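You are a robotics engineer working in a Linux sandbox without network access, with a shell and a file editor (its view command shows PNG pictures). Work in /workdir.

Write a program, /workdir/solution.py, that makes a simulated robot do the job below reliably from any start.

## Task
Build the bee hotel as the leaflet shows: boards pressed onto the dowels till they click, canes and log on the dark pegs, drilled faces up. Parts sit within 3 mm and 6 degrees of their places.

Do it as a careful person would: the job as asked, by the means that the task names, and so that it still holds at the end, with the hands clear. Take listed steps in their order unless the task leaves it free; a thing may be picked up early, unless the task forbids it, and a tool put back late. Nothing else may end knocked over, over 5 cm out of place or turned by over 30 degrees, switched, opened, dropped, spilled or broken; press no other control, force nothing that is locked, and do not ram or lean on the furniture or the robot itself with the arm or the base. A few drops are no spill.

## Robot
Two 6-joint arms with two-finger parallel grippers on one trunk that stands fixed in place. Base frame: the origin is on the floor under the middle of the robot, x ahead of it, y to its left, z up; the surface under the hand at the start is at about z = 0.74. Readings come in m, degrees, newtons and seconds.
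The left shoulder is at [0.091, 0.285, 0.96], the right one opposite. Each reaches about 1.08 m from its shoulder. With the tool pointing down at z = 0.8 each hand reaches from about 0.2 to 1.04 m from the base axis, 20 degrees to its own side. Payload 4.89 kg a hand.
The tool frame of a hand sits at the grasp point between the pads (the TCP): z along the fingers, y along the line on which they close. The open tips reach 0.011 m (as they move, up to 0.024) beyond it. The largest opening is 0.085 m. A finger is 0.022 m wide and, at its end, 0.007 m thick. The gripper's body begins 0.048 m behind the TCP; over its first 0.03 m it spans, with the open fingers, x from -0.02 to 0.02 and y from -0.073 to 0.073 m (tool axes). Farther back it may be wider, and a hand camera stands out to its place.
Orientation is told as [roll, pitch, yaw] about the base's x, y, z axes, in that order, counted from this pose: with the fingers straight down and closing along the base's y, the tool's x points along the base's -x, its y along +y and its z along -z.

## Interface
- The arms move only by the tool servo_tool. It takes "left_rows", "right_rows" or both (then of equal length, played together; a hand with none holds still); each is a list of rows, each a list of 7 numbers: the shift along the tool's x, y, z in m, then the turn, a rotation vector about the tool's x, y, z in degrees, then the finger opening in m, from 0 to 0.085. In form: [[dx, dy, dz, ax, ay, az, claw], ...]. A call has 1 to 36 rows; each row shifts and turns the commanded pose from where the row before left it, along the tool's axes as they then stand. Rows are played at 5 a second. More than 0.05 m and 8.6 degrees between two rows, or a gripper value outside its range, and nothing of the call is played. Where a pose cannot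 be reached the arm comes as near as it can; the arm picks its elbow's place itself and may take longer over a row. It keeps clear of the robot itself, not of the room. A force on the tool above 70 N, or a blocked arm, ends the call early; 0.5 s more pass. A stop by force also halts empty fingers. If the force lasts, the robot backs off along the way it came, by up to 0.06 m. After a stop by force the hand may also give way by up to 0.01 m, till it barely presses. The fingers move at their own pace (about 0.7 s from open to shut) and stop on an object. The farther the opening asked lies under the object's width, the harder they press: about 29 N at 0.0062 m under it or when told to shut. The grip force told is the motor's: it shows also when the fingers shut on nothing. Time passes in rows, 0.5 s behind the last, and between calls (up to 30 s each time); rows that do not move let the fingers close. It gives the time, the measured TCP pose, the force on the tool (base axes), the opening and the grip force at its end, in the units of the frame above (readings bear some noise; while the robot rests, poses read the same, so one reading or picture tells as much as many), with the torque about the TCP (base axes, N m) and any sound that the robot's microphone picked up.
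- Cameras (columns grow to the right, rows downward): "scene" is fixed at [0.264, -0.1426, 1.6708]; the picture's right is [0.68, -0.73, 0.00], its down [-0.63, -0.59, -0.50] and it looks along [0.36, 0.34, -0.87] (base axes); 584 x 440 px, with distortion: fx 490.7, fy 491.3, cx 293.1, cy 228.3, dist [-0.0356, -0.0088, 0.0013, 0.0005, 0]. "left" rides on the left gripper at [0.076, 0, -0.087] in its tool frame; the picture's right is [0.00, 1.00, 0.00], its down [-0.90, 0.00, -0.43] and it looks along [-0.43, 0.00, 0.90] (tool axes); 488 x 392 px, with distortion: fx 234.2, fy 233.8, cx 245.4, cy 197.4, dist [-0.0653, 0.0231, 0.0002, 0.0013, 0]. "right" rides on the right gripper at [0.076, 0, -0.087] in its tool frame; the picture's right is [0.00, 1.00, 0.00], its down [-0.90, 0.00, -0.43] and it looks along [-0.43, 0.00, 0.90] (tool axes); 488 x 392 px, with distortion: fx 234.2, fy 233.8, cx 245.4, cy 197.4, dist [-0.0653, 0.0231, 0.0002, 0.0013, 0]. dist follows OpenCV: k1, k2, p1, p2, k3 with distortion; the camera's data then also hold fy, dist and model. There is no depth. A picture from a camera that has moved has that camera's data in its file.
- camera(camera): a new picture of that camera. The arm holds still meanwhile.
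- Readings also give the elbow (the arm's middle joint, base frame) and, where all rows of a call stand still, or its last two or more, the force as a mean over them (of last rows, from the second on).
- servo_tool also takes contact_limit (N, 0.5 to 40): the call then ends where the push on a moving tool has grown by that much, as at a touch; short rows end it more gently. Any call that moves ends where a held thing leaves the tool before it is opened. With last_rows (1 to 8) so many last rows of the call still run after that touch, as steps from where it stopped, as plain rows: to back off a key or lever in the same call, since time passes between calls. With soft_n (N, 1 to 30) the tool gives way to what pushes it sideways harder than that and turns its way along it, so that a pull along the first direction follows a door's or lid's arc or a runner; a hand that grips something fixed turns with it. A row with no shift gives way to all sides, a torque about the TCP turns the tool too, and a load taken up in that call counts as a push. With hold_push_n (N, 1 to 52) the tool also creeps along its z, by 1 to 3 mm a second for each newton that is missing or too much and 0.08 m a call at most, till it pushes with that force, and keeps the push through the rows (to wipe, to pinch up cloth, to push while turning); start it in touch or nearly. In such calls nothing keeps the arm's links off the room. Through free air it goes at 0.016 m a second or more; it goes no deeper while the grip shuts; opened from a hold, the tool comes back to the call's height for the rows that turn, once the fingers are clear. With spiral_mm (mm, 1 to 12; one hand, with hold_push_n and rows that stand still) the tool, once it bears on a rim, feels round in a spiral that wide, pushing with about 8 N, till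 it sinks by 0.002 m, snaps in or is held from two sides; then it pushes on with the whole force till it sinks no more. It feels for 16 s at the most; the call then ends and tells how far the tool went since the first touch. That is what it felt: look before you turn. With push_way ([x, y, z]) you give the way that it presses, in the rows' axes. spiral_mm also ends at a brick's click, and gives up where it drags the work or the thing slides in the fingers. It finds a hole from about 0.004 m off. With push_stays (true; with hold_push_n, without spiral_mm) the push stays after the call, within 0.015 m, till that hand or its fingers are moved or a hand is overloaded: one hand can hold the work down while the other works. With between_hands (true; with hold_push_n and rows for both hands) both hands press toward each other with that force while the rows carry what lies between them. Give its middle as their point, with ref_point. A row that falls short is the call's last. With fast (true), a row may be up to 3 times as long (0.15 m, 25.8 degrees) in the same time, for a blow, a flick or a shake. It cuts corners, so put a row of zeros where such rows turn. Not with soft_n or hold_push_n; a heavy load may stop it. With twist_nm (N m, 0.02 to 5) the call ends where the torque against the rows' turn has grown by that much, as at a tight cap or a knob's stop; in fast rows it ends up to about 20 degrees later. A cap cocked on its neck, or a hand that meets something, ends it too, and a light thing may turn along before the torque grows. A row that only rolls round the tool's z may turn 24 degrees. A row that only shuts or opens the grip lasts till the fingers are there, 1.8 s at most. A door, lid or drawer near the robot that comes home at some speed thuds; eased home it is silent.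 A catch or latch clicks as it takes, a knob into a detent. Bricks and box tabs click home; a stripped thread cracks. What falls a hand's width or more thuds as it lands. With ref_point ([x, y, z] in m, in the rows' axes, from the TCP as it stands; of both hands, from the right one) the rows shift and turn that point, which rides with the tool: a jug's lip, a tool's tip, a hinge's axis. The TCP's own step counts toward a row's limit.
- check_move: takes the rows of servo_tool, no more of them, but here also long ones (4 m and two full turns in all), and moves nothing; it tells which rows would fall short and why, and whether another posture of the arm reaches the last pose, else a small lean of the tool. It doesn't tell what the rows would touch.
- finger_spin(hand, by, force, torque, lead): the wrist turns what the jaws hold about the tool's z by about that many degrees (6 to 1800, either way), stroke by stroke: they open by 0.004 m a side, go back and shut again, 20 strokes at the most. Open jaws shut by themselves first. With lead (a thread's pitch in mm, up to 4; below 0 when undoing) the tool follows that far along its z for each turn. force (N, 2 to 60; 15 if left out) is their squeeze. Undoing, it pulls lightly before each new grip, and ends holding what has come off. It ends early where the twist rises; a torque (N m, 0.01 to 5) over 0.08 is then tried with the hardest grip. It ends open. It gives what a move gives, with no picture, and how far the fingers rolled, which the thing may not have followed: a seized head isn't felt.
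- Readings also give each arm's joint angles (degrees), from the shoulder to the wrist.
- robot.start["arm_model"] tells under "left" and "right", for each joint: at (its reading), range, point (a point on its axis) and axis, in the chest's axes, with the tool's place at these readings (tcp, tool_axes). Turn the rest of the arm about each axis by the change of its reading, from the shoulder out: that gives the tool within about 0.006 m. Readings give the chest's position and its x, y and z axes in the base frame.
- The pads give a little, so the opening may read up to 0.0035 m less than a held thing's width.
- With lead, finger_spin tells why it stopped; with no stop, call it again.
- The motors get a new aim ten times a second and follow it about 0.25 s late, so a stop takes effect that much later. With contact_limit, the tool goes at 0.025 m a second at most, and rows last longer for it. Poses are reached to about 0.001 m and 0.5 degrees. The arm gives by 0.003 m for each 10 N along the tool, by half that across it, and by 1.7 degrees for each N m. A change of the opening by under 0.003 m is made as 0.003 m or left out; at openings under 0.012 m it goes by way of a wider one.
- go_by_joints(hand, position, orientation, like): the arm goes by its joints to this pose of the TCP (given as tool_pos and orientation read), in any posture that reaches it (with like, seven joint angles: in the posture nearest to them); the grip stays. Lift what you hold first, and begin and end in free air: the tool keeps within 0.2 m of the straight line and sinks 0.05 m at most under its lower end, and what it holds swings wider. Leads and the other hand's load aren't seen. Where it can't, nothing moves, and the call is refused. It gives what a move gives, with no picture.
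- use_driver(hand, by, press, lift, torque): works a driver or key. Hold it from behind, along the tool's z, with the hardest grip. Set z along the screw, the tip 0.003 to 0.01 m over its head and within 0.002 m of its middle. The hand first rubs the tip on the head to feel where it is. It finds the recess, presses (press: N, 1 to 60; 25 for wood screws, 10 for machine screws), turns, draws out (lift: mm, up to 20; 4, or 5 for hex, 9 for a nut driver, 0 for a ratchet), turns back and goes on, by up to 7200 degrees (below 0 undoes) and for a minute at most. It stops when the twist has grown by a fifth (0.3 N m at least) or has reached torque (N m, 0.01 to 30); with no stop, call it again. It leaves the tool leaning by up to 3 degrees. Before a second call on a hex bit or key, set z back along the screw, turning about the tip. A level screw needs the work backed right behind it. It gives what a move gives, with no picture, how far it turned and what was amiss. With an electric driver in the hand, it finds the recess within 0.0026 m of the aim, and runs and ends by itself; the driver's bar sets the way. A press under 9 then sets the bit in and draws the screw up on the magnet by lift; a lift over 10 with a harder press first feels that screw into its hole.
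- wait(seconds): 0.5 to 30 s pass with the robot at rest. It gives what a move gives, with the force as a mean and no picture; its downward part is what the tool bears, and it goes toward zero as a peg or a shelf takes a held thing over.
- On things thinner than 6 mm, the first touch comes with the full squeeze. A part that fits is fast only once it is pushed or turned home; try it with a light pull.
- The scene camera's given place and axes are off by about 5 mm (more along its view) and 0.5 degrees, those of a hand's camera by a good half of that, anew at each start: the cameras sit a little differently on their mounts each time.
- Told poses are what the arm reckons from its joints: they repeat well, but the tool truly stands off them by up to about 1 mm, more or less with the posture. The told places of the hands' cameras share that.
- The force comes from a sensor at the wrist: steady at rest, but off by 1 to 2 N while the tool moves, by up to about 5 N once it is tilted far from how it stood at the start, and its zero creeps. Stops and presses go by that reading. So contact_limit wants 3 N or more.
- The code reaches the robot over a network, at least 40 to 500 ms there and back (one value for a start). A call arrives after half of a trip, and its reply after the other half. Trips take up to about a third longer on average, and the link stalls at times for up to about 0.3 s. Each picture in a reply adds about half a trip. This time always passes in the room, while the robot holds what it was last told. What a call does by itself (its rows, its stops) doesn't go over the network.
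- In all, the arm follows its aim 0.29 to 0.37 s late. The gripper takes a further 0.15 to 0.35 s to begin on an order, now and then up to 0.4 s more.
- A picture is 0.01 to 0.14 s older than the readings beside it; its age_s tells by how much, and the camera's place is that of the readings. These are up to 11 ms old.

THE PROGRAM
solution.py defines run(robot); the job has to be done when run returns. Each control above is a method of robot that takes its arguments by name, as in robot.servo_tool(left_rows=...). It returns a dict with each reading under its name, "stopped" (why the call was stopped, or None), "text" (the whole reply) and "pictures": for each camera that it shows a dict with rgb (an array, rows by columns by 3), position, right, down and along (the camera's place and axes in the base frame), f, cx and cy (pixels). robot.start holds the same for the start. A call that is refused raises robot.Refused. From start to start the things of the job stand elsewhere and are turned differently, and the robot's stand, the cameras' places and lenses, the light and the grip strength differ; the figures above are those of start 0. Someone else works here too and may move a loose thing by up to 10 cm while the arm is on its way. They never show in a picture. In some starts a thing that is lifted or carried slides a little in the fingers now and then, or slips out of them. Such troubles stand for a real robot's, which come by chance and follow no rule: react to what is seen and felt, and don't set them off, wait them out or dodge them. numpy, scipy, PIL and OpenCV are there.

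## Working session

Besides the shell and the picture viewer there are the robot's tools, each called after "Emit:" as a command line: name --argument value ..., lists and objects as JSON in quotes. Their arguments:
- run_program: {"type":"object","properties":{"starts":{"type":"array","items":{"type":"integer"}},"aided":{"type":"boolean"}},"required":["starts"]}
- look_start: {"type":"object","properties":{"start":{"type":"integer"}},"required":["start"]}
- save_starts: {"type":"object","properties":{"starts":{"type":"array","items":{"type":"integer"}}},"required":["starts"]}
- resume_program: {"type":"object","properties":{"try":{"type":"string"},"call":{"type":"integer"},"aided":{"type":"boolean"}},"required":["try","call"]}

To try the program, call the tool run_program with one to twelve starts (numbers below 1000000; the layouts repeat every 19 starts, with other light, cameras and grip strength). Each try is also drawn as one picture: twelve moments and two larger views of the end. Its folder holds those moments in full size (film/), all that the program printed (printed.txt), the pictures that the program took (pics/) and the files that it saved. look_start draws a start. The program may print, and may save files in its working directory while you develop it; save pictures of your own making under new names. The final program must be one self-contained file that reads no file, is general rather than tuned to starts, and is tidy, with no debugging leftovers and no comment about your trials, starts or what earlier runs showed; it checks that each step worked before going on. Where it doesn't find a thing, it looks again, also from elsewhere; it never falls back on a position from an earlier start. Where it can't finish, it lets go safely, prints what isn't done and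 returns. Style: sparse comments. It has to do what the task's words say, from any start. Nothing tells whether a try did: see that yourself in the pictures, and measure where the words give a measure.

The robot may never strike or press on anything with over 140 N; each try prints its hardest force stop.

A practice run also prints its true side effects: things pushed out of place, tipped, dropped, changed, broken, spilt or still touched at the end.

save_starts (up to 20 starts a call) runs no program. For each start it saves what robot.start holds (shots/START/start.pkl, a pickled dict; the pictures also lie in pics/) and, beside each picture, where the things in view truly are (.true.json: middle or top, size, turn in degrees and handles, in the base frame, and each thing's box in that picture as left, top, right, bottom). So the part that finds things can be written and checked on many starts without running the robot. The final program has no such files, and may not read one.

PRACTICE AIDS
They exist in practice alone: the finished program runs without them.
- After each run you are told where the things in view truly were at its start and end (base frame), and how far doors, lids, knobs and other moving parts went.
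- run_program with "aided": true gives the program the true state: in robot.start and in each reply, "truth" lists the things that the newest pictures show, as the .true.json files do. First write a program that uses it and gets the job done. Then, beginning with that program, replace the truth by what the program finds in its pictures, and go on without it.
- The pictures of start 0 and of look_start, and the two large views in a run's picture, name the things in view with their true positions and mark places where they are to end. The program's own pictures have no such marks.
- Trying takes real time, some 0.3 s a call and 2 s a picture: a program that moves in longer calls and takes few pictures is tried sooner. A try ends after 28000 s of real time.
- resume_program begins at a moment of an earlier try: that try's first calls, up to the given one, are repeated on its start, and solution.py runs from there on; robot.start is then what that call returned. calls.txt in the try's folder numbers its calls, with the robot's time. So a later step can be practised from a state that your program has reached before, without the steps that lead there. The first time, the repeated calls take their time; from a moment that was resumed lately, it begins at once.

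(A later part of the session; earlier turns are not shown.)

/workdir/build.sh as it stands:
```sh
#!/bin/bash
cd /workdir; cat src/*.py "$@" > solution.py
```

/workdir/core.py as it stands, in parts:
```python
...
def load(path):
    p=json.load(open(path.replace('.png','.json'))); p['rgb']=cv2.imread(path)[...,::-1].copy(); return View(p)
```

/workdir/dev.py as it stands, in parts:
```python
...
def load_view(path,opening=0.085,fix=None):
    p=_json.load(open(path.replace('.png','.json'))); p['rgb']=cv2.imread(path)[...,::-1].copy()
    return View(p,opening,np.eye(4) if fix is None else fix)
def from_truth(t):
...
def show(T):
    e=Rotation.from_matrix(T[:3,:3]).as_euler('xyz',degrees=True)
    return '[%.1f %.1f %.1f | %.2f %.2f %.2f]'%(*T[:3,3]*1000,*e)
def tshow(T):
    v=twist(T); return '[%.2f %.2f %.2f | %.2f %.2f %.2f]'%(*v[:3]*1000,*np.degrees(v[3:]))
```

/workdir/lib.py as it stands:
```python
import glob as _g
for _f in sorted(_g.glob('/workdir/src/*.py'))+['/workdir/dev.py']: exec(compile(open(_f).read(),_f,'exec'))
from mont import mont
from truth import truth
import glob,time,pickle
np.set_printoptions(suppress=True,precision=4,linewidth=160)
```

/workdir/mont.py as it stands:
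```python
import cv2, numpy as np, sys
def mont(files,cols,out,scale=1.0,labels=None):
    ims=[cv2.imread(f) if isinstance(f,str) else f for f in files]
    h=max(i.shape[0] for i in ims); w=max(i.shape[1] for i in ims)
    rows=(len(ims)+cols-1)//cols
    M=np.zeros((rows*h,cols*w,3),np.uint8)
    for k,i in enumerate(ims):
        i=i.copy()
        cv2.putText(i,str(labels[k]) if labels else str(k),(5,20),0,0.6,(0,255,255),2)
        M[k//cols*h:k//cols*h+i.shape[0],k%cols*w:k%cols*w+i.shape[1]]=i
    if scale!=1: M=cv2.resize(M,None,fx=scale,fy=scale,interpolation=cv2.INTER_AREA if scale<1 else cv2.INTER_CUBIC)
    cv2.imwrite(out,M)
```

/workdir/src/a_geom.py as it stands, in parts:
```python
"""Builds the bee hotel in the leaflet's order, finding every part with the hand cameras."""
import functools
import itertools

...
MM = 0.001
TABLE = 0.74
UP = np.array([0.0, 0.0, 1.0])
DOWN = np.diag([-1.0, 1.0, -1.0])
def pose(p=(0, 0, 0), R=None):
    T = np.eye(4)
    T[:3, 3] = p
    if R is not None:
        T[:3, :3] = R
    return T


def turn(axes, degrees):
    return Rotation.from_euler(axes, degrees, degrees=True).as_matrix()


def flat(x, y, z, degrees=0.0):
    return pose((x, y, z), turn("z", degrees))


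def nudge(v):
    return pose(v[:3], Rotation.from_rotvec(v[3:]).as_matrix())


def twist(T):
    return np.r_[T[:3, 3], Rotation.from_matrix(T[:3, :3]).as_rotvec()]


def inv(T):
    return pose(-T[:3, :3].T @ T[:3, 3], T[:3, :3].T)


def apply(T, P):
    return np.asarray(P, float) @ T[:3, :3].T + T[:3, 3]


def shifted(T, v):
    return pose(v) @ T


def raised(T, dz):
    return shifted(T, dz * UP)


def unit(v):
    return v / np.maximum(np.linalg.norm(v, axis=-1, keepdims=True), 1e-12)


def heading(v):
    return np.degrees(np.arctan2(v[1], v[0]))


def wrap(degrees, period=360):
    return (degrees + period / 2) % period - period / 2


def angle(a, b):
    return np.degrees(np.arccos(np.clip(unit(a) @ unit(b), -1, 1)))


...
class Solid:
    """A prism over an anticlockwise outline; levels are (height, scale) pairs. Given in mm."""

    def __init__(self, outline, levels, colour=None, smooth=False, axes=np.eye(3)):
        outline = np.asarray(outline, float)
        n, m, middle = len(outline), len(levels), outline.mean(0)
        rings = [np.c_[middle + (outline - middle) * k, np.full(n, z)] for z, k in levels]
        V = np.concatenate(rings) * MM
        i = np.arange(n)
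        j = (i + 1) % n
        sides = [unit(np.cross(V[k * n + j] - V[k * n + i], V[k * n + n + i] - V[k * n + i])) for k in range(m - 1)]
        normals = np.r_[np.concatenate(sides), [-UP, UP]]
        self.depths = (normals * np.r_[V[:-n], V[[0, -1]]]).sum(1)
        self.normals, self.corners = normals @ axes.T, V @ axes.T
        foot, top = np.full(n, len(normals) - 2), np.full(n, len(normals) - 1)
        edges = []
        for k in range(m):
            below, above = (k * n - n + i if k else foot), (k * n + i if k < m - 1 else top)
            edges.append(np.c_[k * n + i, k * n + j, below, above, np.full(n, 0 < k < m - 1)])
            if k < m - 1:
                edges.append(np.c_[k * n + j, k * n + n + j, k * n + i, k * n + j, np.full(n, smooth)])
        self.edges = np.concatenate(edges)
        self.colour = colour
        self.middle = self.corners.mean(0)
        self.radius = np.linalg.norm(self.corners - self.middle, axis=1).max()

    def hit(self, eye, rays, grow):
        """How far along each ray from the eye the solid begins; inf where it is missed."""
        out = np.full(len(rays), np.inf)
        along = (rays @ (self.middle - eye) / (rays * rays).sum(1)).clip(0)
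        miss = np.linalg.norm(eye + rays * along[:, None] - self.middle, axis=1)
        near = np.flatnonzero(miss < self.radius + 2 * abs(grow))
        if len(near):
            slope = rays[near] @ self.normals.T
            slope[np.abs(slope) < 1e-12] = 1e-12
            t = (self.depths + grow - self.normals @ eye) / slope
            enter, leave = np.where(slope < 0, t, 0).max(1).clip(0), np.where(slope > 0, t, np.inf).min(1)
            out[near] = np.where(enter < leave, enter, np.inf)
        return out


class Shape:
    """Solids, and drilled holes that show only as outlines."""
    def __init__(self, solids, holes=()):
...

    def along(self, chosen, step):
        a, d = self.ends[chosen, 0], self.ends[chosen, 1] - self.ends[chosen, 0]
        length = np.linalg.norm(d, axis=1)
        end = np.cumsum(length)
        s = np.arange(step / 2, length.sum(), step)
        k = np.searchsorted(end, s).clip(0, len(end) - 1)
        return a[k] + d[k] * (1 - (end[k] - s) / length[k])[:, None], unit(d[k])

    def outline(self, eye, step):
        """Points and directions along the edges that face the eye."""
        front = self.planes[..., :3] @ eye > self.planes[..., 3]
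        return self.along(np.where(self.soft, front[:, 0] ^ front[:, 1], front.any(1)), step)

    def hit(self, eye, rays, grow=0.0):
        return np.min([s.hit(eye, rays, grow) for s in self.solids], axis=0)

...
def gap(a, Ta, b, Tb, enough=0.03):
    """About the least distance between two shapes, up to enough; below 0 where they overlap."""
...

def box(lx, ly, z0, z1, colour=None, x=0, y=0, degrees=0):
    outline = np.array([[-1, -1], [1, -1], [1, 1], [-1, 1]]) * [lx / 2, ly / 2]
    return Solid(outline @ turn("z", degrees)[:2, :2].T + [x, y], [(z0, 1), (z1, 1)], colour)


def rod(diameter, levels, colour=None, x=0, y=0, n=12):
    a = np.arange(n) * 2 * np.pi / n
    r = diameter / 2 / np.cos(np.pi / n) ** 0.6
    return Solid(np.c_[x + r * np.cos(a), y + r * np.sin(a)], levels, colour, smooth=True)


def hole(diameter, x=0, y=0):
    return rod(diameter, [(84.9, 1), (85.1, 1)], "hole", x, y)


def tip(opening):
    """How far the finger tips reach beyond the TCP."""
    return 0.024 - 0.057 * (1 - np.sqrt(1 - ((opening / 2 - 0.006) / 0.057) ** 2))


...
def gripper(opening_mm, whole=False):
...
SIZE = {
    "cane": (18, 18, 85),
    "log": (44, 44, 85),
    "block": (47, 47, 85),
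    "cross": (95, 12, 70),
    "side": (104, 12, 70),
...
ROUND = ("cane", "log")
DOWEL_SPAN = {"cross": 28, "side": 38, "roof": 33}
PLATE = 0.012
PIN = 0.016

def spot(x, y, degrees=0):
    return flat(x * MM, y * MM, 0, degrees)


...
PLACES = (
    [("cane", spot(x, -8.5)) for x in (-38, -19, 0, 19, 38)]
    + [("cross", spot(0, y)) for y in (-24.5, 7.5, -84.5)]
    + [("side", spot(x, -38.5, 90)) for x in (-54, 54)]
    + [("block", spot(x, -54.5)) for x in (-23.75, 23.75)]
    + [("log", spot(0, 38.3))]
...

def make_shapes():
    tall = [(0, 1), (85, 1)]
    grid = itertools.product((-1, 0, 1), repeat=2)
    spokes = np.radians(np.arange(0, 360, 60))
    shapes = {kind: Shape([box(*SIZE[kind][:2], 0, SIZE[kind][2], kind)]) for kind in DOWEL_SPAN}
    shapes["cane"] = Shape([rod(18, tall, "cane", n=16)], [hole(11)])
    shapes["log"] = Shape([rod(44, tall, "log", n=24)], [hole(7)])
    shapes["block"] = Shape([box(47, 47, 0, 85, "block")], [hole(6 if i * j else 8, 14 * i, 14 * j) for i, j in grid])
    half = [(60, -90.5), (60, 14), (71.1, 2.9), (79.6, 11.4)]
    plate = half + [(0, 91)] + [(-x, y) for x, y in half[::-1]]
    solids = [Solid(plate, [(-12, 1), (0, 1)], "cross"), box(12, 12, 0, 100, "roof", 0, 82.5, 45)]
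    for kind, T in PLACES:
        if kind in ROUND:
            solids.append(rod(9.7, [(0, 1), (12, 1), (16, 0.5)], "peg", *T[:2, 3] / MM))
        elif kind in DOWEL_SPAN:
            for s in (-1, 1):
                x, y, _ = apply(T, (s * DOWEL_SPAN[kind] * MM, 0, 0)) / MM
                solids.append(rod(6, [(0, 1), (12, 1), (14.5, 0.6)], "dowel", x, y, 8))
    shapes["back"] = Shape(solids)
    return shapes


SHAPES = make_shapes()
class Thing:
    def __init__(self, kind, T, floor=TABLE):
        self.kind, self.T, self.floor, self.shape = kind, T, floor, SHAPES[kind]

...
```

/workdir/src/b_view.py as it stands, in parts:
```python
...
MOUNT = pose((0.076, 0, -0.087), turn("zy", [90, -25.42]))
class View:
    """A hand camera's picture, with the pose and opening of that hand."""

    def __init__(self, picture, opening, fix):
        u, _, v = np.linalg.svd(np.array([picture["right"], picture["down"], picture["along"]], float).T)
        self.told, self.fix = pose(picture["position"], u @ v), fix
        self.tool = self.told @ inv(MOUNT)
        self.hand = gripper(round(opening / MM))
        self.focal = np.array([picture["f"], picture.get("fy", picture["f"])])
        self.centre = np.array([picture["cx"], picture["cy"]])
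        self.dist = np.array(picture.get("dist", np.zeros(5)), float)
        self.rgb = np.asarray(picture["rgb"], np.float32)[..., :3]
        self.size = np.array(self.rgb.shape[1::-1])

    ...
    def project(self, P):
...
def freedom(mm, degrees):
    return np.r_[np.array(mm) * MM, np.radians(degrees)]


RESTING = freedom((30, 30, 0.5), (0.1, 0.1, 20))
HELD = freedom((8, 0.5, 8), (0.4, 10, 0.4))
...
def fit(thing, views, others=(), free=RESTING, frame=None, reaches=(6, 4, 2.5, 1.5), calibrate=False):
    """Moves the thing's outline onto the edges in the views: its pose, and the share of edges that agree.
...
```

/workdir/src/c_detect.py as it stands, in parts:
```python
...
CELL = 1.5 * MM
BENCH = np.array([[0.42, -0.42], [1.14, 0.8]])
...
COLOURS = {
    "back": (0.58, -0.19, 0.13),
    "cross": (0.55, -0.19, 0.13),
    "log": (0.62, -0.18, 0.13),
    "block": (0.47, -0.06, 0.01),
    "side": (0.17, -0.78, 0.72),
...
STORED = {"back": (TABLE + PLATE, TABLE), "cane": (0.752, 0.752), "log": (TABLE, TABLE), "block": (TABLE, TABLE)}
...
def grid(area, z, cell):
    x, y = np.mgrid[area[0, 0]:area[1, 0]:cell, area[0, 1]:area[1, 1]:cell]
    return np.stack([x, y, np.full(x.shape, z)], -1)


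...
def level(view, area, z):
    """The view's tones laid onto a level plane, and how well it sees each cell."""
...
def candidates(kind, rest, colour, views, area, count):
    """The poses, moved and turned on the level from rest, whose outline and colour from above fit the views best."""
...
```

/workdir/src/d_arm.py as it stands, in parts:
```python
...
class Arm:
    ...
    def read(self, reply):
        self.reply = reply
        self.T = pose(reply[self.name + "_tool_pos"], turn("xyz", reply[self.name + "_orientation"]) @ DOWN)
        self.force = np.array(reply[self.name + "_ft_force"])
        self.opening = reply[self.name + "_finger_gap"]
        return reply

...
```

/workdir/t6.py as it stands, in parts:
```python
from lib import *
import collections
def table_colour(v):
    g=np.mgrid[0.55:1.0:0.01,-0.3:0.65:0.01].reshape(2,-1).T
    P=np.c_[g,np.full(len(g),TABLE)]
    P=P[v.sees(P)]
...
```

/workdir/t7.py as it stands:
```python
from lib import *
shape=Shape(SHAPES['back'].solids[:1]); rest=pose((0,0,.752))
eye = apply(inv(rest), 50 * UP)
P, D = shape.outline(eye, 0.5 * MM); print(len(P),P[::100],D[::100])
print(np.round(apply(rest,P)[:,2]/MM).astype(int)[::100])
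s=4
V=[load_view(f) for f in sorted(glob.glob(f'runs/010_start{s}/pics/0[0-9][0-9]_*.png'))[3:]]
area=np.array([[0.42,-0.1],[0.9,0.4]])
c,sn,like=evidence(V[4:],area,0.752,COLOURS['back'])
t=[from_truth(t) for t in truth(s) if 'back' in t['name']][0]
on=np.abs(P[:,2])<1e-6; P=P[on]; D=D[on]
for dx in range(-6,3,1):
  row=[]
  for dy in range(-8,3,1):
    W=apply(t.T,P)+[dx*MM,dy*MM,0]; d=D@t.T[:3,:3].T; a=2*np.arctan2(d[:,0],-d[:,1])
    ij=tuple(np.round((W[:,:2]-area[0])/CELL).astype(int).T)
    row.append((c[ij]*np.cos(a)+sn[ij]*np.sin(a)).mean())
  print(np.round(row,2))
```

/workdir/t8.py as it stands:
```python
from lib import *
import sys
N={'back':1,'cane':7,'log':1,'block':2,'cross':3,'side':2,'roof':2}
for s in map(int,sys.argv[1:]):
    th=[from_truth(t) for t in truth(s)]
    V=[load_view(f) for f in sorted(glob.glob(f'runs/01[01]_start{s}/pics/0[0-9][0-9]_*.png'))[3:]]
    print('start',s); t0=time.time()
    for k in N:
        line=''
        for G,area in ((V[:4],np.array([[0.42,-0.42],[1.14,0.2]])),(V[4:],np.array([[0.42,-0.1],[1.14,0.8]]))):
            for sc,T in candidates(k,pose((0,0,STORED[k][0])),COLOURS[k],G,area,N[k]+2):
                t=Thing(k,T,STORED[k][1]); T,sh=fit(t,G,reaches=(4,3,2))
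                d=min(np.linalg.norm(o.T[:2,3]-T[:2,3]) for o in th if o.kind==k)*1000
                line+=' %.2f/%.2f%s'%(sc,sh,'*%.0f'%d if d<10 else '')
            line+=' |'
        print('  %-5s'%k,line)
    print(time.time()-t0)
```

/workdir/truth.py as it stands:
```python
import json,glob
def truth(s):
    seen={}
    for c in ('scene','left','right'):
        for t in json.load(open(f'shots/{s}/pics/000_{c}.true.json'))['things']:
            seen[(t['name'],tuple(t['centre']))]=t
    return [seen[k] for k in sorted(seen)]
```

```bash
cd /workdir && cat >> t7.py <<'E'
P, D = shape.outline(eye, MM)
P, D = apply(rest, P), D @ rest[:3, :3].T
print(np.bincount(np.round(P[:, 2] / MM).astype(int)).argmax())
z=0.752
face = grid(np.array([[-1, -1], [1, 1]]) * shape.radius * 2, z - MM, CELL).reshape(-1, 3)
face = face[np.isfinite(shape.hit(eye, apply(inv(rest), face) - eye, -MM))]
print(len(face),face.min(0),face.max(0))
E
python3 t7.py | tail -2
```

```text
752
45 [-0.0064  0.0761  0.751 ] [0.0056 0.0881 0.751 ]
```

```bash
cd /workdir && python3 - <<'E'
s=open('src/a_geom.py').read()
old=s[s.index("    half = [(60, -90.5)"):s.index("    for kind, T in PLACES:\n        if kind in ROUND")]
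new='''    eave = [(60, 14), (71.1, 2.9), (79.6, 11.4), (60, 31)]
    plate = [(60, -90.5), (60, 31), (0, 91), (-60, 31), (-60, -90.5)]
    solids = [Solid(p, [(-12, 1), (0, 1)]) for p in (plate, eave, [(-x, y) for x, y in eave[::-1]])]
    solids.append(box(12, 12, 0, 100, 0, 82.5, 45))
'''
s=s.replace(old,new)
s=s.replace("    spokes = np.radians(np.arange(0, 360, 60))\n","")
# drop unused colour tags
s=s.replace("def __init__(self, outline, levels, colour=None, smooth=False, axes=np.eye(3)):","def __init__(self, outline, levels, smooth=False, axes=np.eye(3)):").replace("        self.colour = colour\n","")
s=s.replace("def box(lx, ly, z0, z1, colour=None, x=0","def box(lx, ly, z0, z1, x=0").replace("[(z0, 1), (z1, 1)], colour)","[(z0, 1), (z1, 1)])")
s=s.replace("def rod(diameter, levels, colour=None, x=0","def rod(diameter, levels, x=0").replace("levels, colour, smooth=True)","levels, smooth=True)")
s=s.replace('(85.1, 1)], "hole", x, y)','(85.1, 1)], x, y)').replace("SIZE[kind][2], kind)])","SIZE[kind][2])])")
s=s.replace('tall, "cane", n=16','tall, n=16').replace('tall, "log", n=24','tall, n=24').replace('0, 85, "block")','0, 85)').replace('"peg", *T','*T').replace('"dowel", x, y','x, y')
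open('src/a_geom.py','w').write(s)
E
python3 t8.py 1 4 6 | grep -E "back|start"
```

```text
start 1
  back   0.05/0.23 0.05/0.20 0.05/0.21 | 0.44/0.77*4 0.19/0.30 0.18/0.32 |
start 4
  back   0.25/0.82*3 0.14/0.29 0.12/0.31 | 0.47/0.82*5 0.24/0.33 0.24/0.39 |
start 6
  back   0.10/0.82*4 0.09/0.40 0.08/0.41 | 0.48/0.79*5 0.22/0.36 0.20/0.39 |
```

```bash
cd /workdir && python3 - <<'E'
s=open('src/a_geom.py').read()
s=s.replace('''    def __init__(self, outline, levels, smooth=False, axes=np.eye(3)):''','''    def __init__(self, outline, levels, smooth=False, axes=np.eye(3)):''')
s=s.replace('''    def hit(self, eye, rays, grow):
        """How far''','''    def moved(self, T):
        new = copy.copy(self)
        new.normals, new.corners, new.middle = self.normals @ T[:3, :3].T, apply(T, self.corners), apply(T, self.middle)
        new.depths = self.depths + new.normals @ T[:3, 3]
        return new

    def hit(self, eye, rays, grow):
        """How far''')
s=s.replace("import functools\n","import collections\nimport copy\nimport functools\n")
s=s.replace('''    def along(self, chosen, step):''','''    def joined(self, other, T):
        return Shape(self.solids + [s.moved(T) for s in other.solids], self.holes + [s.moved(T) for s in other.holes])

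    def along(self, chosen, step):''')
s+='''

def hold(kind, depth, along=0, lean=0):
    """The tool's pose in the frame of a thing that it holds by the top, closing along the thing's y. Given in mm."""
    _, width, height = SIZE[kind]
    return pose((along * MM, 0, (height - depth) * MM), turn("y", lean) @ DOWN) @ pose((0, 0, -tip(width * MM)))
'''
open('src/a_geom.py','w').write(s)
E
cat > t9.py <<'E'
from lib import *
sh=SHAPES['back']
for i,(k,T) in enumerate(PLACES):
    w=SIZE[k][1]
    res=[]
    for deg in (range(0,180,10) if k in ROUND else (0,90) if k=='block' else (0,)):
        for along in ((0,) if k!='side' else (0,-8,-12,-16)):
            r=[]
            for depth in (8,11,14,20,28):
                r.append(gap(gripper(w+5,True),T@flat(0,0,0,deg)@hold(k,depth,along),sh,np.eye(4))*1000)
            res.append((deg,along,np.round(r,1).tolist()))
    if k in ROUND: res=sorted(res,key=lambda r:-sum(r[2][:3]))[:4]
    if i not in (0,2,3): print(i,k,res)
    sh=sh.joined(SHAPES[k],T)
E
python3 t9.py
```

```text
1 cane [(0, 0, [4.3, 4.3, 4.3, 4.3, 4.3]), (170, 0, [2.2, 2.2, 2.2, 2.2, 2.2]), (10, 0, [2.0, 2.0, 2.0, 2.0, 2.0]), (20, 0, [-0.4, -0.4, -0.4, -0.4, -0.4])]
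4 cane [(0, 0, [3.8, 3.8, 3.8, 3.8, 3.8]), (10, 0, [2.3, 2.3, 2.3, 2.3, 2.3]), (170, 0, [1.9, 1.9, 1.9, 1.9, 1.9]), (20, 0, [-0.4, -0.4, -0.4, -0.4, -0.4])]
5 cross [(0, 0, [-8.4, -8.4, -8.4, -8.4, -8.4])]
6 cross [(0, 0, [-8.4, -8.4, -8.4, -8.4, -8.4])]
7 cross [(0, 0, [24.9, 24.8, 24.8, 21.2, 17.3])]
8 side [(0, 0, [-3.0, -3.0, -3.0, -3.0, -3.0]), (0, -8, [5.0, 5.0, 5.0, 5.0, 5.0]), (0, -12, [9.0, 9.0, 9.0, 9.0, 9.0]), (0, -16, [13.0, 13.0, 13.0, 13.0, 12.1])]
9 side [(0, 0, [-3.0, -3.0, -3.0, -3.0, -3.0]), (0, -8, [5.0, 5.0, 5.0, 5.0, 5.0]), (0, -12, [9.0, 9.0, 9.0, 9.0, 9.0]), (0, -16, [13.0, 13.0, 13.0, 13.0, 12.1])]
10 block [(0, 0, [-0.1, -3.0, -3.1, -4.1, -5.0]), (90, 0, [7.9, 4.9, 1.9, -4.1, -5.3])]
11 block [(0, 0, [-0.1, -2.9, -3.1, -4.1, -5.0]), (90, 0, [-7.1, -9.0, -9.0, -12.1, -16.0])]
12 log [(90, 0, [13.8, 13.8, 13.8, 13.8, 13.8]), (80, 0, [7.8, 7.8, 7.8, 7.8, 7.8]), (100, 0, [7.8, 7.8, 7.8, 7.8, 7.8]), (110, 0, [7.8, 4.8, 3.7, 3.7, 3.7])]
13 cane [(30, 0, [1.3, 1.2, 1.2, -4.8, -5.4]), (40, 0, [0.4, 0.2, 0.2, -4.8, -5.8]), (20, 0, [0.0, -0.6, -0.6, -4.8, -5.9]), (50, 0, [-0.9, -0.9, -0.9, -4.8, -5.6])]
14 cane [(150, 0, [1.3, 1.2, 1.2, -4.8, -5.7]), (140, 0, [0.2, 0.2, 0.2, -4.8, -5.8]), (160, 0, [-0.6, -0.6, -0.6, -4.8, -5.6]), (130, 0, [-0.9, -0.9, -0.9, -4.8, -5.6])]
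15 roof [(0, 0, [7.0, 4.0, 1.0, -4.9, -6.7])]
16 roof [(0, 0, [7.0, 4.0, 1.0, -4.9, -6.9])]
```

```bash
cd /workdir && python3 - <<'E'
s=open('src/a_geom.py').read()
old=s[s.index("def spot(x, y"):s.index("def make_shapes")]
new='''Step = collections.namedtuple("Step", "kind place depth along aside")


def part(kind, x, y, degrees=0, depth=28, along=0, aside=(0, 0)):
    """A place on the back board (mm, y toward the ridge), the grip for it, and the detour round its neighbours."""
    return Step(kind, flat(x * MM, y * MM, 0, degrees), depth, along, np.r_[aside, 0] * MM)


STEPS = (
    [part("cane", x, -8.5, aside=(3, 0)) for x in (-38, -19, 0, 19, 38)]
    + [part("cross", 0, -8.5 + 16 * s, depth=7, aside=(0, 3 * s)) for s in (-1, 1)]
    + [part("cross", 0, -84.5)]
    + [part("side", 54 * s, -38.5, 90, along=-14, aside=(3 * s, 0)) for s in (-1, 1)]
    + [part("block", 23.75 * s, -54.5, 45 - 45 * s, depth=13) for s in (-1, 1)]
    + [part("log", 0, 38.3, 90)]
    + [part("cane", 33.45 * s, 24.4, -28 * s, depth=14, aside=(2 * s, 2)) for s in (-1, 1)]
    + [part("roof", 39.95 * s, 42.5, -45 * s, depth=13, aside=(4 * s, 0)) for s in (-1, 1)]
)


'''
s=s.replace(old,new).replace("for kind, T in PLACES:","for kind, T, *_ in STEPS:")
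open('src/a_geom.py','w').write(s)

s=open('src/b_view.py').read()
s=s.replace('''    """A hand camera's picture, with the pose and opening of that hand."""

    def __init__(self, picture, opening, fix):''','''    """A hand camera's picture, with the shape of that hand and the correction of the camera's pose."""

    def __init__(self, picture, hand, fix):''').replace("self.hand = gripper(round(opening / MM))","self.hand = hand")
open('src/b_view.py','w').write(s)
s=open('dev.py').read()
s=s.replace("View(p,opening,","View(p,gripper(round(opening/MM)),")
open('dev.py','w').write(s)

s=open('src/c_detect.py').read()
s+='''

def detect(kind, count, views, known, area=BENCH):
    """Up to count things of a kind, apart from the known ones."""
    foot, floor = STORED[kind]
    rated = []
    for score, T in candidates(kind, pose(foot * UP), COLOURS[kind], views, area, count + 3):
        thing = Thing(kind, T, floor)
        thing.T, share = fit(thing, views, known, reaches=(4, 3, 2))
        note("candidate", kind, show(thing.T), score, share)  #dev
        if share > 0.55 and score * share > 0.06:
            rated.append((score * share, thing))
    found = []
    for _, thing in sorted(rated, key=lambda r: -r[0]):
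        if len(found) < count and all(gap(thing.shape, thing.T, o.shape, o.T) > -2 * MM for o in found + known):
            found.append(thing)
    return found


def clutter(views):
    """For each cell of the bench, how far it lies within (above 0) or from (below 0) anything that is not bare table."""
    bare, seen = 0, 0
    for view in views:
        image, weight = level(view, BENCH, TABLE)
        image = cv2.blur(image, (5, 5))
        bare = bare + weight * ((np.hypot(image[..., 1], image[..., 2]) < 0.11) & (np.abs(image[..., 0]) < 0.6))
        seen = seen + weight
    free = cv2.medianBlur(np.uint8(bare > 0.4 * seen + 0.02), 7)
    return CELL * (cv2.distanceTransform(1 - free, cv2.DIST_L2, 5) - cv2.distanceTransform(free, cv2.DIST_L2, 5))
'''
open('src/c_detect.py','w').write(s)
E
cat >> dev.py <<'E'
def note(*a):
    print('   ',*[round(x,3) if isinstance(x,(float,np.floating)) else x for x in a])
E
cat > t7.py <<'E'
from lib import *
out=[]
for s in range(1,7):
    V=[load_view(f) for f in sorted(glob.glob(f'runs/010_start{s}/pics/0[0-9][0-9]_*.png'))[3:]]
    c=clutter(V)
    im=np.stack([(c>0)*(100+c*2000).clip(0,255),(c<0)*(-c*2500).clip(0,255),(c<-0.05)*200],-1).astype(np.uint8)
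    out.append(im)
mont(out,3,'tmp/a.png',0.7)
E
python3 t7.py
```

```text
(no output)
```

View /workdir/tmp/a.png

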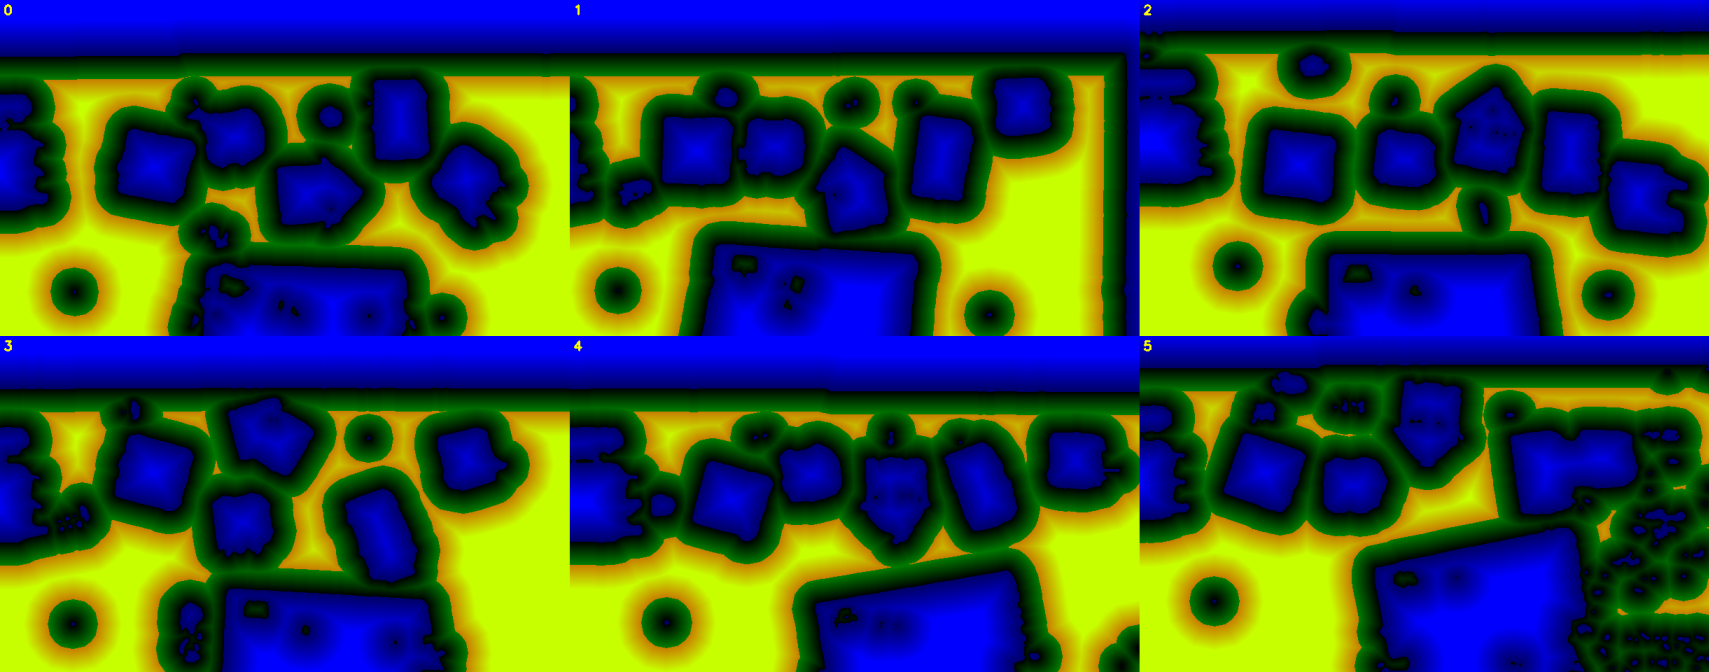

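```bash
cd /workdir && python3 - <<'E'
s=open('src/c_detect.py').read()
s=s.replace("    free = cv2.medianBlur(np.uint8(bare > 0.4 * seen + 0.02), 7)\n","    free = cv2.medianBlur(np.uint8(bare > 0.4 * seen + 0.02), 19)\n")
open('src/c_detect.py','w').write(s)
E
cat > src/d_arm.py <<'E'


# ---------------------------------------------------------------- arms

OPEN = 0.085
CLEAR = 0.872
LEAST_STEP = freedom((1, 1, 1), (0.5, 0.5, 0.5))

Load = collections.namedtuple("Load", "kind H")


class Trouble(Exception):
    """A step did not go as it should."""


def facing(yaw, lean=0):
    """The tool's axes with the camera behind it and the fingers leaning ahead, both along yaw."""
    return turn("yz", [-lean, yaw]) @ DOWN


class Arm:
    def __init__(self, robot, name):
        self.robot, self.name = robot, name
        self.side = 1 if name == "left" else -1
        self.rest = pose((0.45, 0.1 + 0.55 * self.side, 1.08), DOWN)
        self.fix = np.eye(4)
        self.claw, self.load, self.snaps = OPEN, None, 0
        self.read(robot.start)
        model = robot.start["arm_model"][name]
        chest = pose(robot.start["chest position"], np.array(robot.start["chest axes"]).T)
        points, across = np.array(model["point"]), np.array(model["axis"][1])
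        in_plane = points - np.outer(points @ across, across)
        self.base = apply(chest, points[0])
        self.length = sum(np.linalg.norm(in_plane[b] - in_plane[a]) for a, b in ((1, 3), (3, 4)))
        self.offset = abs((points[5] - points[0]) @ across)
        wrist = model["tcp"] - points[5]
        self.wrist, self.hand = abs(wrist @ model["axis"][5]), abs(wrist @ model["axis"][6])

    def read(self, reply):
        self.T = pose(reply[self.name + "_tool_pos"], turn("xyz", reply[self.name + "_orientation"]) @ DOWN)
        self.force = np.array(reply[self.name + "_ft_force"])
        self.opening = reply[self.name + "_finger_gap"]
        self.snaps += sum(line.startswith("heard") and ("snap" in line or "click" in line) for line in reply["text"].splitlines())
        log_reply(self, reply)  #dev

    def posture(self, T):
        """For a tool pose: the arm's spare length, its heading and the roll of its last joint."""
        w = T[:3, 3] - self.hand * T[:3, 2] - self.base
        swing = np.arctan2(w[1], w[0]) + self.side * np.arcsin(min(self.offset / np.hypot(w[0], w[1]), 1))
        across = np.array([-np.sin(swing), np.cos(swing), 0])
        ahead = unit(np.cross(T[:3, 2], across))
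        spare = self.length - np.linalg.norm(w - self.wrist * ahead + self.side * self.offset * across)
        return spare, np.degrees(swing), np.degrees(np.arctan2(-ahead @ T[:3, 1], -ahead @ T[:3, 0]))

    def reaches(self, *poses, spare=0.012):
        return all(p[0] > spare and abs(p[2]) < 160 for p in map(self.posture, poses))

    def split(self, T):
        """A pose as position, lean and a yaw that is unwound like the last joint."""
        axis = np.cross(-UP, T[:3, 2])
        lean = unit(axis) * np.radians(angle(-UP, T[:3, 2]))
        _, swing, roll = self.posture(T)
        yaw = heading(Rotation.from_rotvec(-lean).apply(-T[:3, 0]))
        return np.r_[T[:3, 3], lean, swing + roll + wrap(yaw - swing - roll)]

    def shape(self):
        hand = gripper(round(self.opening / MM))
        return hand.joined(SHAPES[self.load.kind], self.load.H) if self.load else hand

    def above(self, T):
        """The pose, raised till hand and load clear all that stands on the table."""
        return raised(T, max(CLEAR - apply(T, self.shape().corners)[:, 2].min(), 0))

    def play(self, rows, **options):
        rows = [[*map(float, row), self.claw] for row in rows]
        reply = self.robot.servo_tool(**{self.name + "_rows": rows}, **options)
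        self.read(reply)
        if self.load and self.opening < (SIZE[self.load.kind][1] - 4) * MM:
            kind, self.load = self.load.kind, None
            raise Trouble(f"the {kind} left the {self.name} hand")
        return reply["stopped"]

    def move(self, *targets, pace=0.04, **options):
        """Goes straight from target to target in the servo's least steps. Returns why it stopped, if it did."""
        T, rows = self.T, []
        for start, target in zip((T, *targets), targets):
            a, b = self.split(start), self.split(target)
            degrees = np.degrees(np.linalg.norm(b[3:6] - a[3:6])) + abs(b[6] - a[6])
            n = int(np.ceil(max(np.linalg.norm(b[:3] - a[:3]) / pace, degrees / 7.5, 1)))
            steps = np.r_[0.35, 0.7, np.ones(n - 2), 0.7, 0.35] if n > 2 and pace > 0.01 else np.ones(n)
            for c in a + np.outer(np.cumsum(steps) / steps.sum(), b - a):
                aim = pose(c[:3], Rotation.from_rotvec(c[3:6]).as_matrix() @ turn("z", c[6]) @ DOWN)
                row = np.round(twist(inv(T) @ aim) / LEAST_STEP) * LEAST_STEP
                if row.any():
                    T = T @ nudge(row)
                    rows.append([*row[:3], *np.degrees(row[3:])])
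        for first in range(0, len(rows), 36):
            stopped = self.play(rows[first:first + 36], **options)
            if stopped:
                return stopped
        return None

    def go(self, *targets, **options):
        """A move that has to arrive."""
        stopped = self.move(*targets, **options)
        if stopped or np.linalg.norm(self.T[:3, 3] - targets[-1][:3, 3]) > 6 * MM:
            raise Trouble(f"the {self.name} hand did not get where it should: {stopped}")

    def lower(self, T):
        self.go(T, pace=0.01, contact_limit=5)

    def align(self, T, point):
        """Turns the tool as T, then brings a point of the tool's frame to where T has it."""
        self.go(T)
        for _ in range(2):
            self.go(shifted(self.T, apply(T, point) - apply(self.T, point)))

    def feel(self, depth, limit=5):
        """Goes down by depth at most. Returns whether it touched."""
        return bool(self.move(raised(self.T, -depth), pace=0.004, contact_limit=limit))

    def push(self, force, **options):
        self.play(np.zeros((6, 6)), hold_push_n=force, **options)

    def grip(self, claw):
        self.claw = float(np.clip(claw, 0, OPEN))
        self.play(np.zeros((2, 6)))

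    def release(self, by):
        self.load = None
        self.grip(self.opening + by)

    def look(self):
        view = View(self.robot.camera(camera=self.name)["pictures"][self.name], self.shape(), self.fix)
        self.T = view.tool
        return view

    def viewpoint(self, P, yaw, distance, lean=0):
        """A pose with P in the free part of the picture; the tool leans further ahead where that is needed to reach."""
        yaw += heading(P - self.base)
        for lean in range(lean, 45, 5):
            R = facing(yaw, lean)
            ray = R @ MOUNT[:3, :3] @ unit(np.array([0, -0.35 if self.load else -0.15, 1]))
            T = self.above(pose(P - distance * ray - R @ MOUNT[:3, 3], R))
            if self.reaches(T, spare=0.03):
                return T
        return None
E
cat > src/e_job.py <<'E'


# ---------------------------------------------------------------- the job

SLACK = 18
TRIES = 6
LOOKOUTS = {
    "right": ((0.6, -0.02), (0.8, -0.02), (0.8, -0.24), (0.6, -0.24)),
    "left": ((0.6, 0.58), (0.8, 0.56), (0.8, 0.34), (0.8, 0.12), (0.6, 0.12), (0.6, 0.34)),
}

Grasp = collections.namedtuple("Grasp", "cost arm thing hold")


def turns(kind):
    """The turns about its own upright that leave a part the same."""
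    return [flat(0, 0, 0, a) for a in range(0, 360, 15 if kind in ROUND else 90 if kind == "block" else 180)]


def levelled(T, like):
    """The pose like, moved and turned on the level as far as T is."""
    R = turn("z", heading((T[:3, :3] @ like[:3, :3].T)[:, 0]))
    return pose((*T[:2, 3], like[2, 3]), R @ like[:3, :3])


class Job:
    def __init__(self, robot):
        self.left, self.right = Arm(robot, "left"), Arm(robot, "right")
        self.hotel, self.clutter = None, None
        self.loose, self.built = [], []

    # ------------------------------------------------------------ getting about

    def travel(self, arm, T):
        """Goes up, over everything and down to T, with the other arm out of the way."""
        other = self.right if arm is self.left else self.left
        if np.linalg.norm(other.T[:3, 3] - other.rest[:3, 3]) > 0.02:
            other.go(other.above(other.T), other.rest)
        arm.go(arm.above(arm.T), arm.above(T))
        if arm.T[2, 3] > T[2, 3] + 3 * MM:
            arm.lower(T)

    def views(self, arm, poses):
        return [self.travel(arm, T) or arm.look() for T in poses if T is not None]

    # ------------------------------------------------------------ finding things

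    def survey(self):
        """Looks over the bench for the hotel and for all parts that are not built in."""
        for shift, yaw in ((0, 0), (0.05, 30), (-0.05, -30)):
            views = []
            for arm in (self.right, self.left):
                poses = [pose((x - abs(shift), y + shift, 1.05), facing(yaw)) for x, y in LOOKOUTS[arm.name]]
                views += self.views(arm, poses)
            first = self.hotel is None
            if not self.find_hotel(views[4:] if first else views, BENCH) or first and not self.calibrate():
                continue
            self.clutter, self.loose = clutter(views), []
            wanted = collections.Counter(step.kind for step in STEPS[len(self.built):])
            for kind, count in wanted.items():
                self.loose += detect(kind, count, views, [self.hotel] + self.loose)
            if len(self.loose) == wanted.total():
                return
        if self.hotel is None:
            raise Trouble("the back board is not to be seen")

    def find_hotel(self, views, area):
        """Finds the hotel by its back board or by the last board that was built in."""
        shape = self.hotel.shape if self.hotel else SHAPES["back"]
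        marks = [("back", np.eye(4))] + [(s.kind, s.place) for s in self.built if s.kind in DOWEL_SPAN][-1:]
        rated = []
        for kind, place in marks:
            for _, T in candidates(kind, pose((TABLE + PLATE) * UP), COLOURS[kind], views, area, 4):
                for flip in (0,) if kind == "back" else (0, 180):
                    hotel = Thing("back", T @ flat(0, 0, 0, flip) @ inv(place), shape=shape)
                    T_fit, share = fit(hotel, views, reaches=(6, 4, 3, 2))
                    hotel.T = levelled(T_fit, hotel.T)
                    rated.append((share, hotel))
        share, hotel = max(rated, key=lambda r: r[0], default=(0, None))
        note("find_hotel", [round(r[0], 2) for r in rated])  #dev
        if share > 0.55:
            self.hotel = hotel
        return share > 0.55

    def calibrate(self):
        """Corrects the poses of both hand cameras on the back board."""
        for arm, sights in ((self.left, ((-75, 0), (0, -12), (0, 15), (90, 0))), (self.right, ((-30, 0), (30, 10)))):
            poses = [arm.viewpoint(self.hotel.T[:3, 3], yaw, 0.25, lean) for yaw, lean in sights]
            free = RESTING if arm is self.left else RESTING / 1000
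            T, share = fit(self.hotel, self.views(arm, poses), free=free, reaches=(8, 6, 4, 3, 2, 1.5), calibrate=True)
            note("calibrate", arm.name, show(T), share, tshow(arm.fix))  #dev
            if share < 0.6:
                arm.fix[:], self.hotel = np.eye(4), None
                return False
            self.hotel.T = levelled(T, self.hotel.T)
        return True

    def sight_hotel(self, view):
        """Takes the hotel's pose from a view of the left hand. Returns whether it still stands about where it stood."""
        T, share = fit(self.hotel, [view], self.loose)
        note("hotel", show(T), share)  #dev
        if share < 0.6:
            middle = self.hotel.T[:3, 3]
            views = self.views(self.left, [self.left.viewpoint(middle, yaw, 0.33) for yaw in (-45, 0, 45)])
            if not self.find_hotel(views, middle[:2] + [[-0.26], [0.26]]):
                raise Trouble("the hotel is not where it was")
            return False
        moved = np.linalg.norm(apply(T, self.hotel.shape.corners) - apply(self.hotel.T, self.hotel.shape.corners), axis=1)
        self.hotel.T = levelled(T, self.hotel.T)
        return moved.max() < 4 * MM

    def sight_load(self, arm, view):
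        """Takes from a view whether the load has slid in the fingers."""
        kind, H = arm.load
        bare = copy.copy(view)
        bare.hand = gripper(round(arm.opening / MM))
        thing = Thing(kind, view.tool @ H)
        T, share = fit(thing, [bare], [self.hotel], HELD, view.tool @ pose((0, 0, 0.015)))
        corners = thing.shape.corners
        pixels = np.linalg.norm(view.project(apply(T, corners)) - view.project(apply(thing.T, corners)), axis=1).max()
        note("load", tshow(inv(thing.T) @ T), share, "px", pixels)  #dev

    # ------------------------------------------------------------ fetching

    def cost(self, arm, T, width, thing=None):
        """How awkward a grasp pose is; inf where it is out of reach or the hand has no room."""
        if not arm.reaches(T, raised(T, 0.135)):
            return np.inf
        hand = gripper(width + SLACK, True)
        near = [t for t in self.loose + [self.hotel] if t is not thing and np.linalg.norm(t.middle - T[:3, 3]) < 0.25]
        P = apply(T, hand.wire)
        room = min([gap(hand, T, t.shape, t.T) for t in near] + [P[:, 2].min() - TABLE])
        if room < 2 * MM:
            return np.inf
        inside = self.within(P)
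        risk = np.mean((inside > 0) & (P[:, 2] < TABLE + 0.1 + inside))
        spare, _, roll = arm.posture(raised(T, 0.135))
        lean = angle(T[:3, 2], -UP)
        return abs(roll) / 120 + lean / 20 + max(0.008 - room, 0) * 300 + max(0.04 - spare, 0) * 20 + risk * 10

    def within(self, P):
        cells = ((P[:, :2] - BENCH[0]) / CELL).astype(int).clip(0, np.array(self.clutter.shape) - 1)
        return self.clutter[tuple(cells.T)]

    def grasps(self, things, arms, holds):
        """All workable grasps, the best first."""
        found = []
        for thing, arm, grip in itertools.product(things, arms, holds):
            for spin in turns(thing.kind):
                cost = self.cost(arm, thing.T @ spin @ grip, SIZE[thing.kind][1], thing)
                if np.isfinite(cost):
                    found.append(Grasp(cost, arm, thing, spin @ grip))
        return sorted(found, key=lambda g: g.cost)

    def pick(self, grasp, grip):
        _, arm, thing, tool = grasp
        width = SIZE[thing.kind][1] * MM
        arm.claw = min(width + SLACK * MM, OPEN)
        self.travel(arm, arm.above(thing.T @ tool))
        T, share = fit(thing, [arm.look()], self.loose + [self.hotel])
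        note("pick", arm.name, thing.kind, show(T), share, tshow(inv(thing.T) @ T))  #dev
        if share < 0.55 or np.linalg.norm(T[:3, 3] - thing.T[:3, 3]) > 0.01:
            raise Trouble(f"the {thing.kind} is not where it was")
        thing.T = levelled(T, thing.T)
        arm.go(arm.above(thing.T @ tool))
        arm.lower(thing.T @ tool)
        H = inv(grip)
        H[[0, 2], 3] += (apply(inv(arm.T), apply(thing.T @ tool, (0, 0, 0))))[[0, 2]]
        tilt = twist(inv(arm.T) @ thing.T @ tool)[4]
        H = nudge(np.array([0, 0, 0, 0, tilt, 0])) @ H
        arm.grip(0)
        if abs(arm.opening - width) > 4 * MM:
            raise Trouble(f"the {arm.name} hand did not get hold of the {thing.kind}")
        arm.load = Load(thing.kind, H)
        self.loose.remove(thing)
        arm.go(raised(arm.T, 0.03), pace=0.008)

    def set_down(self, arm):
        """Stands the load on a free spot of the table from which the left hand can take it."""
        kind, H = arm.load
        width, corners = SIZE[kind][1], SHAPES[kind].wire[::5]
        spots = grid(BENCH, TABLE, 0.015).reshape(-1, 3)
        spots = spots[self.within(spots) < -0.025]
        options = []
        for P in spots:
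            for yaw in (0, -40, 40, -80, 80, 180):
                T = flat(*P, heading(P - arm.base) + yaw)
                if arm.reaches(raised(T, 0.135) @ inv(H)) and self.left.reaches(raised(T, 0.135) @ hold(kind, 20), spare=0.04):
                    room = -self.within(apply(T, corners)).max()
                    far = np.linalg.norm(P - self.hotel.T[:3, 3]) + np.linalg.norm(P - arm.T[:3, 3])
                    if room > 0.015:
                        options.append((far - 10 * min(room, 0.045) + abs(arm.posture(T @ inv(H))[2]) / 500, T))
        for _, T in sorted(options, key=lambda o: o[0]):
            thing = Thing(kind, T)
            if min(gap(thing.shape, T, t.shape, t.T) for t in self.loose + [self.hotel]) < 0.028:
                continue
            if np.isfinite(self.cost(arm, T @ inv(H), width)) and self.grasps([thing], [self.left], [hold(kind, 28)]):
                break
        else:
            raise Trouble(f"there is no room to stand the {kind}")
        note("set_down", show(T))  #dev
        self.travel(arm, raised(T, 0.012) @ inv(H))
        arm.feel(0.02, 3)
        thing.T = levelled(arm.T @ H, T)
        arm.release(0.016)
        self.loose.append(thing)
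        arm.go(arm.above(arm.T), pace=0.02)

    def fetch(self, step):
        """Gets a part for the step into the left hand, by way of the table where it stands too far off."""
        for _ in range(3):
            things = [t for t in self.loose if t.kind == step.kind]
            if not things:
                raise Trouble(f"no {step.kind} is to be seen")
            grip = hold(step.kind, step.depth, step.along)
            flip = min((0, 180), key=lambda a: abs(self.left.posture(self.hotel.T @ step.place @ flat(0, 0, 0, a) @ grip)[2]))
            grip = hold(step.kind, step.depth, -step.along if flip else step.along)
            direct = self.grasps(things, [self.left], [grip])
            if direct:
                return self.pick(direct[0], grip)
            for leans in ((0,), (-15, 15), (-30, 30), (-45, 45)):
                holds = [hold(step.kind, 28, 0, lean) for lean in leans]
                options = [(g, h) for h in holds for g in self.grasps(things, [self.left, self.right], [h])]
                if options:
                    break
            else:
                raise Trouble(f"the {step.kind} is out of reach")
            grasp, grip = min(options, key=lambda o: o[0].cost)
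            self.pick(grasp, grip)
            self.set_down(grasp.arm)
        raise Trouble(f"the {step.kind} could not be brought near")

    # ------------------------------------------------------------ building

    def goal(self, step, height=0.0, aside=0):
        """The left tool's pose with its load that high over its place."""
        H = self.left.load.H
        poses = [self.hotel.T @ pose(aside * step.aside + height * UP) @ step.place @ flat(0, 0, 0, a) @ inv(H) for a in (0, 180)]
        if step.along:
            return min(poses, key=lambda T: (T[:3, 3] @ self.hotel.T[:3, 1]))
        return min(poses, key=lambda T: abs(self.left.posture(T)[2]))

    def height(self):
        """How high the left hand's load is over the back board."""
        return (self.left.T @ self.left.load.H)[2, 3] - self.hotel.T[2, 3]

    def insert(self, step):
        arm = self.left
        hand = gripper(SIZE[step.kind][1] + 5, True)
        free = next(z for z in np.arange(0, 0.05, MM) if gap(hand, self.goal(step, z), self.hotel.shape, self.hotel.T) > 0.8 * MM)
        entry = max(free, 0.073 if step.kind == "block" else PIN + 0.003)
        for _ in range(4):
            self.travel(arm, arm.above(self.goal(step, 0, 1)))
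            view = arm.look()
            if not self.sight_hotel(view):
                continue
            self.sight_load(arm, view)
            arm.go(arm.above(self.goal(step, 0, 1)))
            arm.lower(self.goal(step, entry + 0.002, 1))
            view = arm.look()
            if self.sight_hotel(view):
                self.sight_load(arm, view)
                break
        else:
            raise Trouble("the hotel does not stand still")
        arm.align(self.goal(step, entry), arm.load.H[:3, 3])
        note("aligned", tshow(inv(self.goal(step, entry) @ arm.load.H) @ arm.T @ arm.load.H), "free", free)  #dev
        if entry > free:
            end = free if free else -0.003
            touched = arm.feel(self.height() - end, 6)
            note("felt", touched, self.height() * 1000, arm.force)  #dev
            if self.height() > free + 0.008:
                arm.push(10, spiral_mm=3)
                note("spiral", self.height() * 1000, arm.force)  #dev
                if self.height() > free + 0.008:
                    arm.feel(self.height() - end, 8)
                    note("felt", touched, self.height() * 1000, arm.force)  #dev
            if self.height() > free + 0.008:
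                arm.go(raised(arm.T, entry - self.height()), pace=0.008)
                raise Trouble(f"the {step.kind} does not go in")
        arm.release(0.005)
        arm.go(raised(arm.T, (step.depth + 5) * MM), pace=0.008)

    def press(self, step):
        """Presses a board with the shut fingers till it clicks."""
        arm = self.left
        arm.grip(0)
        top = self.hotel.T @ step.place
        options = [top @ pose((0, y * MM, 0)) @ flat(0, 0, 0, a) @ pose((0, 0, SIZE[step.kind][2] * MM + tip(0)), DOWN) for y in (0, -6, 6) for a in (0, 90, 180, 270)]
        options = [T for T in options if gap(gripper(0, True), T, self.hotel.shape, self.hotel.T) > 1.5 * MM and arm.reaches(T)]
        T = min(options, key=lambda T: angle(T[:3, 0], arm.T[:3, 0]) / 90 + np.linalg.norm(T[:2, 3] - top[:2, 3]) * 100)
        arm.go(raised(T, max(arm.T[2, 3] - T[2, 3], 0.022)))
        arm.feel(arm.T[2, 3] - T[2, 3] + 0.004)
        note("press touch", (arm.T[2, 3] - T[2, 3]) * 1000)  #dev
        if arm.T[2, 3] - T[2, 3] > 0.008:
            raise Trouble(f"the {step.kind} stands on its dowels")
        for force in (28, 40):
            arm.push(force)
            note("pressed", force, (arm.T[2, 3] - T[2, 3]) * 1000, arm.snaps)  #dev
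            if arm.snaps:
                break
        arm.go(raised(arm.T, 0.02), pace=0.01)

    def confirm(self, step):
        arm = self.left
        arm.claw = OPEN
        arm.go(arm.above(arm.T))
        view = arm.look()
        before = self.hotel.shape
        self.hotel.shape = before.joined(SHAPES[step.kind], step.place)
        self.sight_hotel(view)
        thing = Thing(step.kind, self.hotel.T @ step.place, TABLE + PLATE)
        T, share = fit(thing, [view], [Thing("back", self.hotel.T, shape=before)], SEATED, thing.T)
        note("confirm", tshow(inv(thing.T) @ T), share)  #dev

    def build(self):
        self.survey()
        for step in STEPS[len(self.built):]:
            note("=====", len(self.built), step.kind)  #dev
            self.fetch(step)
            self.left.snaps = 0
            self.insert(step)
            if step.kind in DOWEL_SPAN:
                self.press(step)
            self.confirm(step)
            self.built.append(step)


def run(robot):
    Job(robot).build()
E
python3 - <<'E'
s=open('/workdir/src/a_geom.py').read()
s=s.replace('''    def __init__(self, kind, T, floor=TABLE):
        self.kind, self.T, self.floor, self.shape = kind, T, floor, SHAPES[kind]''','''    """A part at a pose; what lies under floor is hidden."""

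    def __init__(self, kind, T, floor=TABLE, shape=None):
        self.kind, self.T, self.floor, self.shape = kind, T, floor, shape or SHAPES[kind]''')
open('/workdir/src/a_geom.py','w').write(s)
s=open('/workdir/src/b_view.py').read()
s=s.replace("LOOSE = ","SEATED = freedom((1.5, 1.5, 1), (2, 2, 1))\nLOOSE = ")
open('/workdir/src/b_view.py','w').write(s)
E
cat >> dev.py <<'E'
def log_reply(arm,reply):
    extra=[l[:170] for l in reply['text'].split('\n') if l and not l.startswith(('left','right','clock','chest'))]
    if extra: print('      >',reply.get('clock'),arm.name,extra)
E
./build.sh dev.py; python3 -c "import solution"
```

```text
(no output)
```

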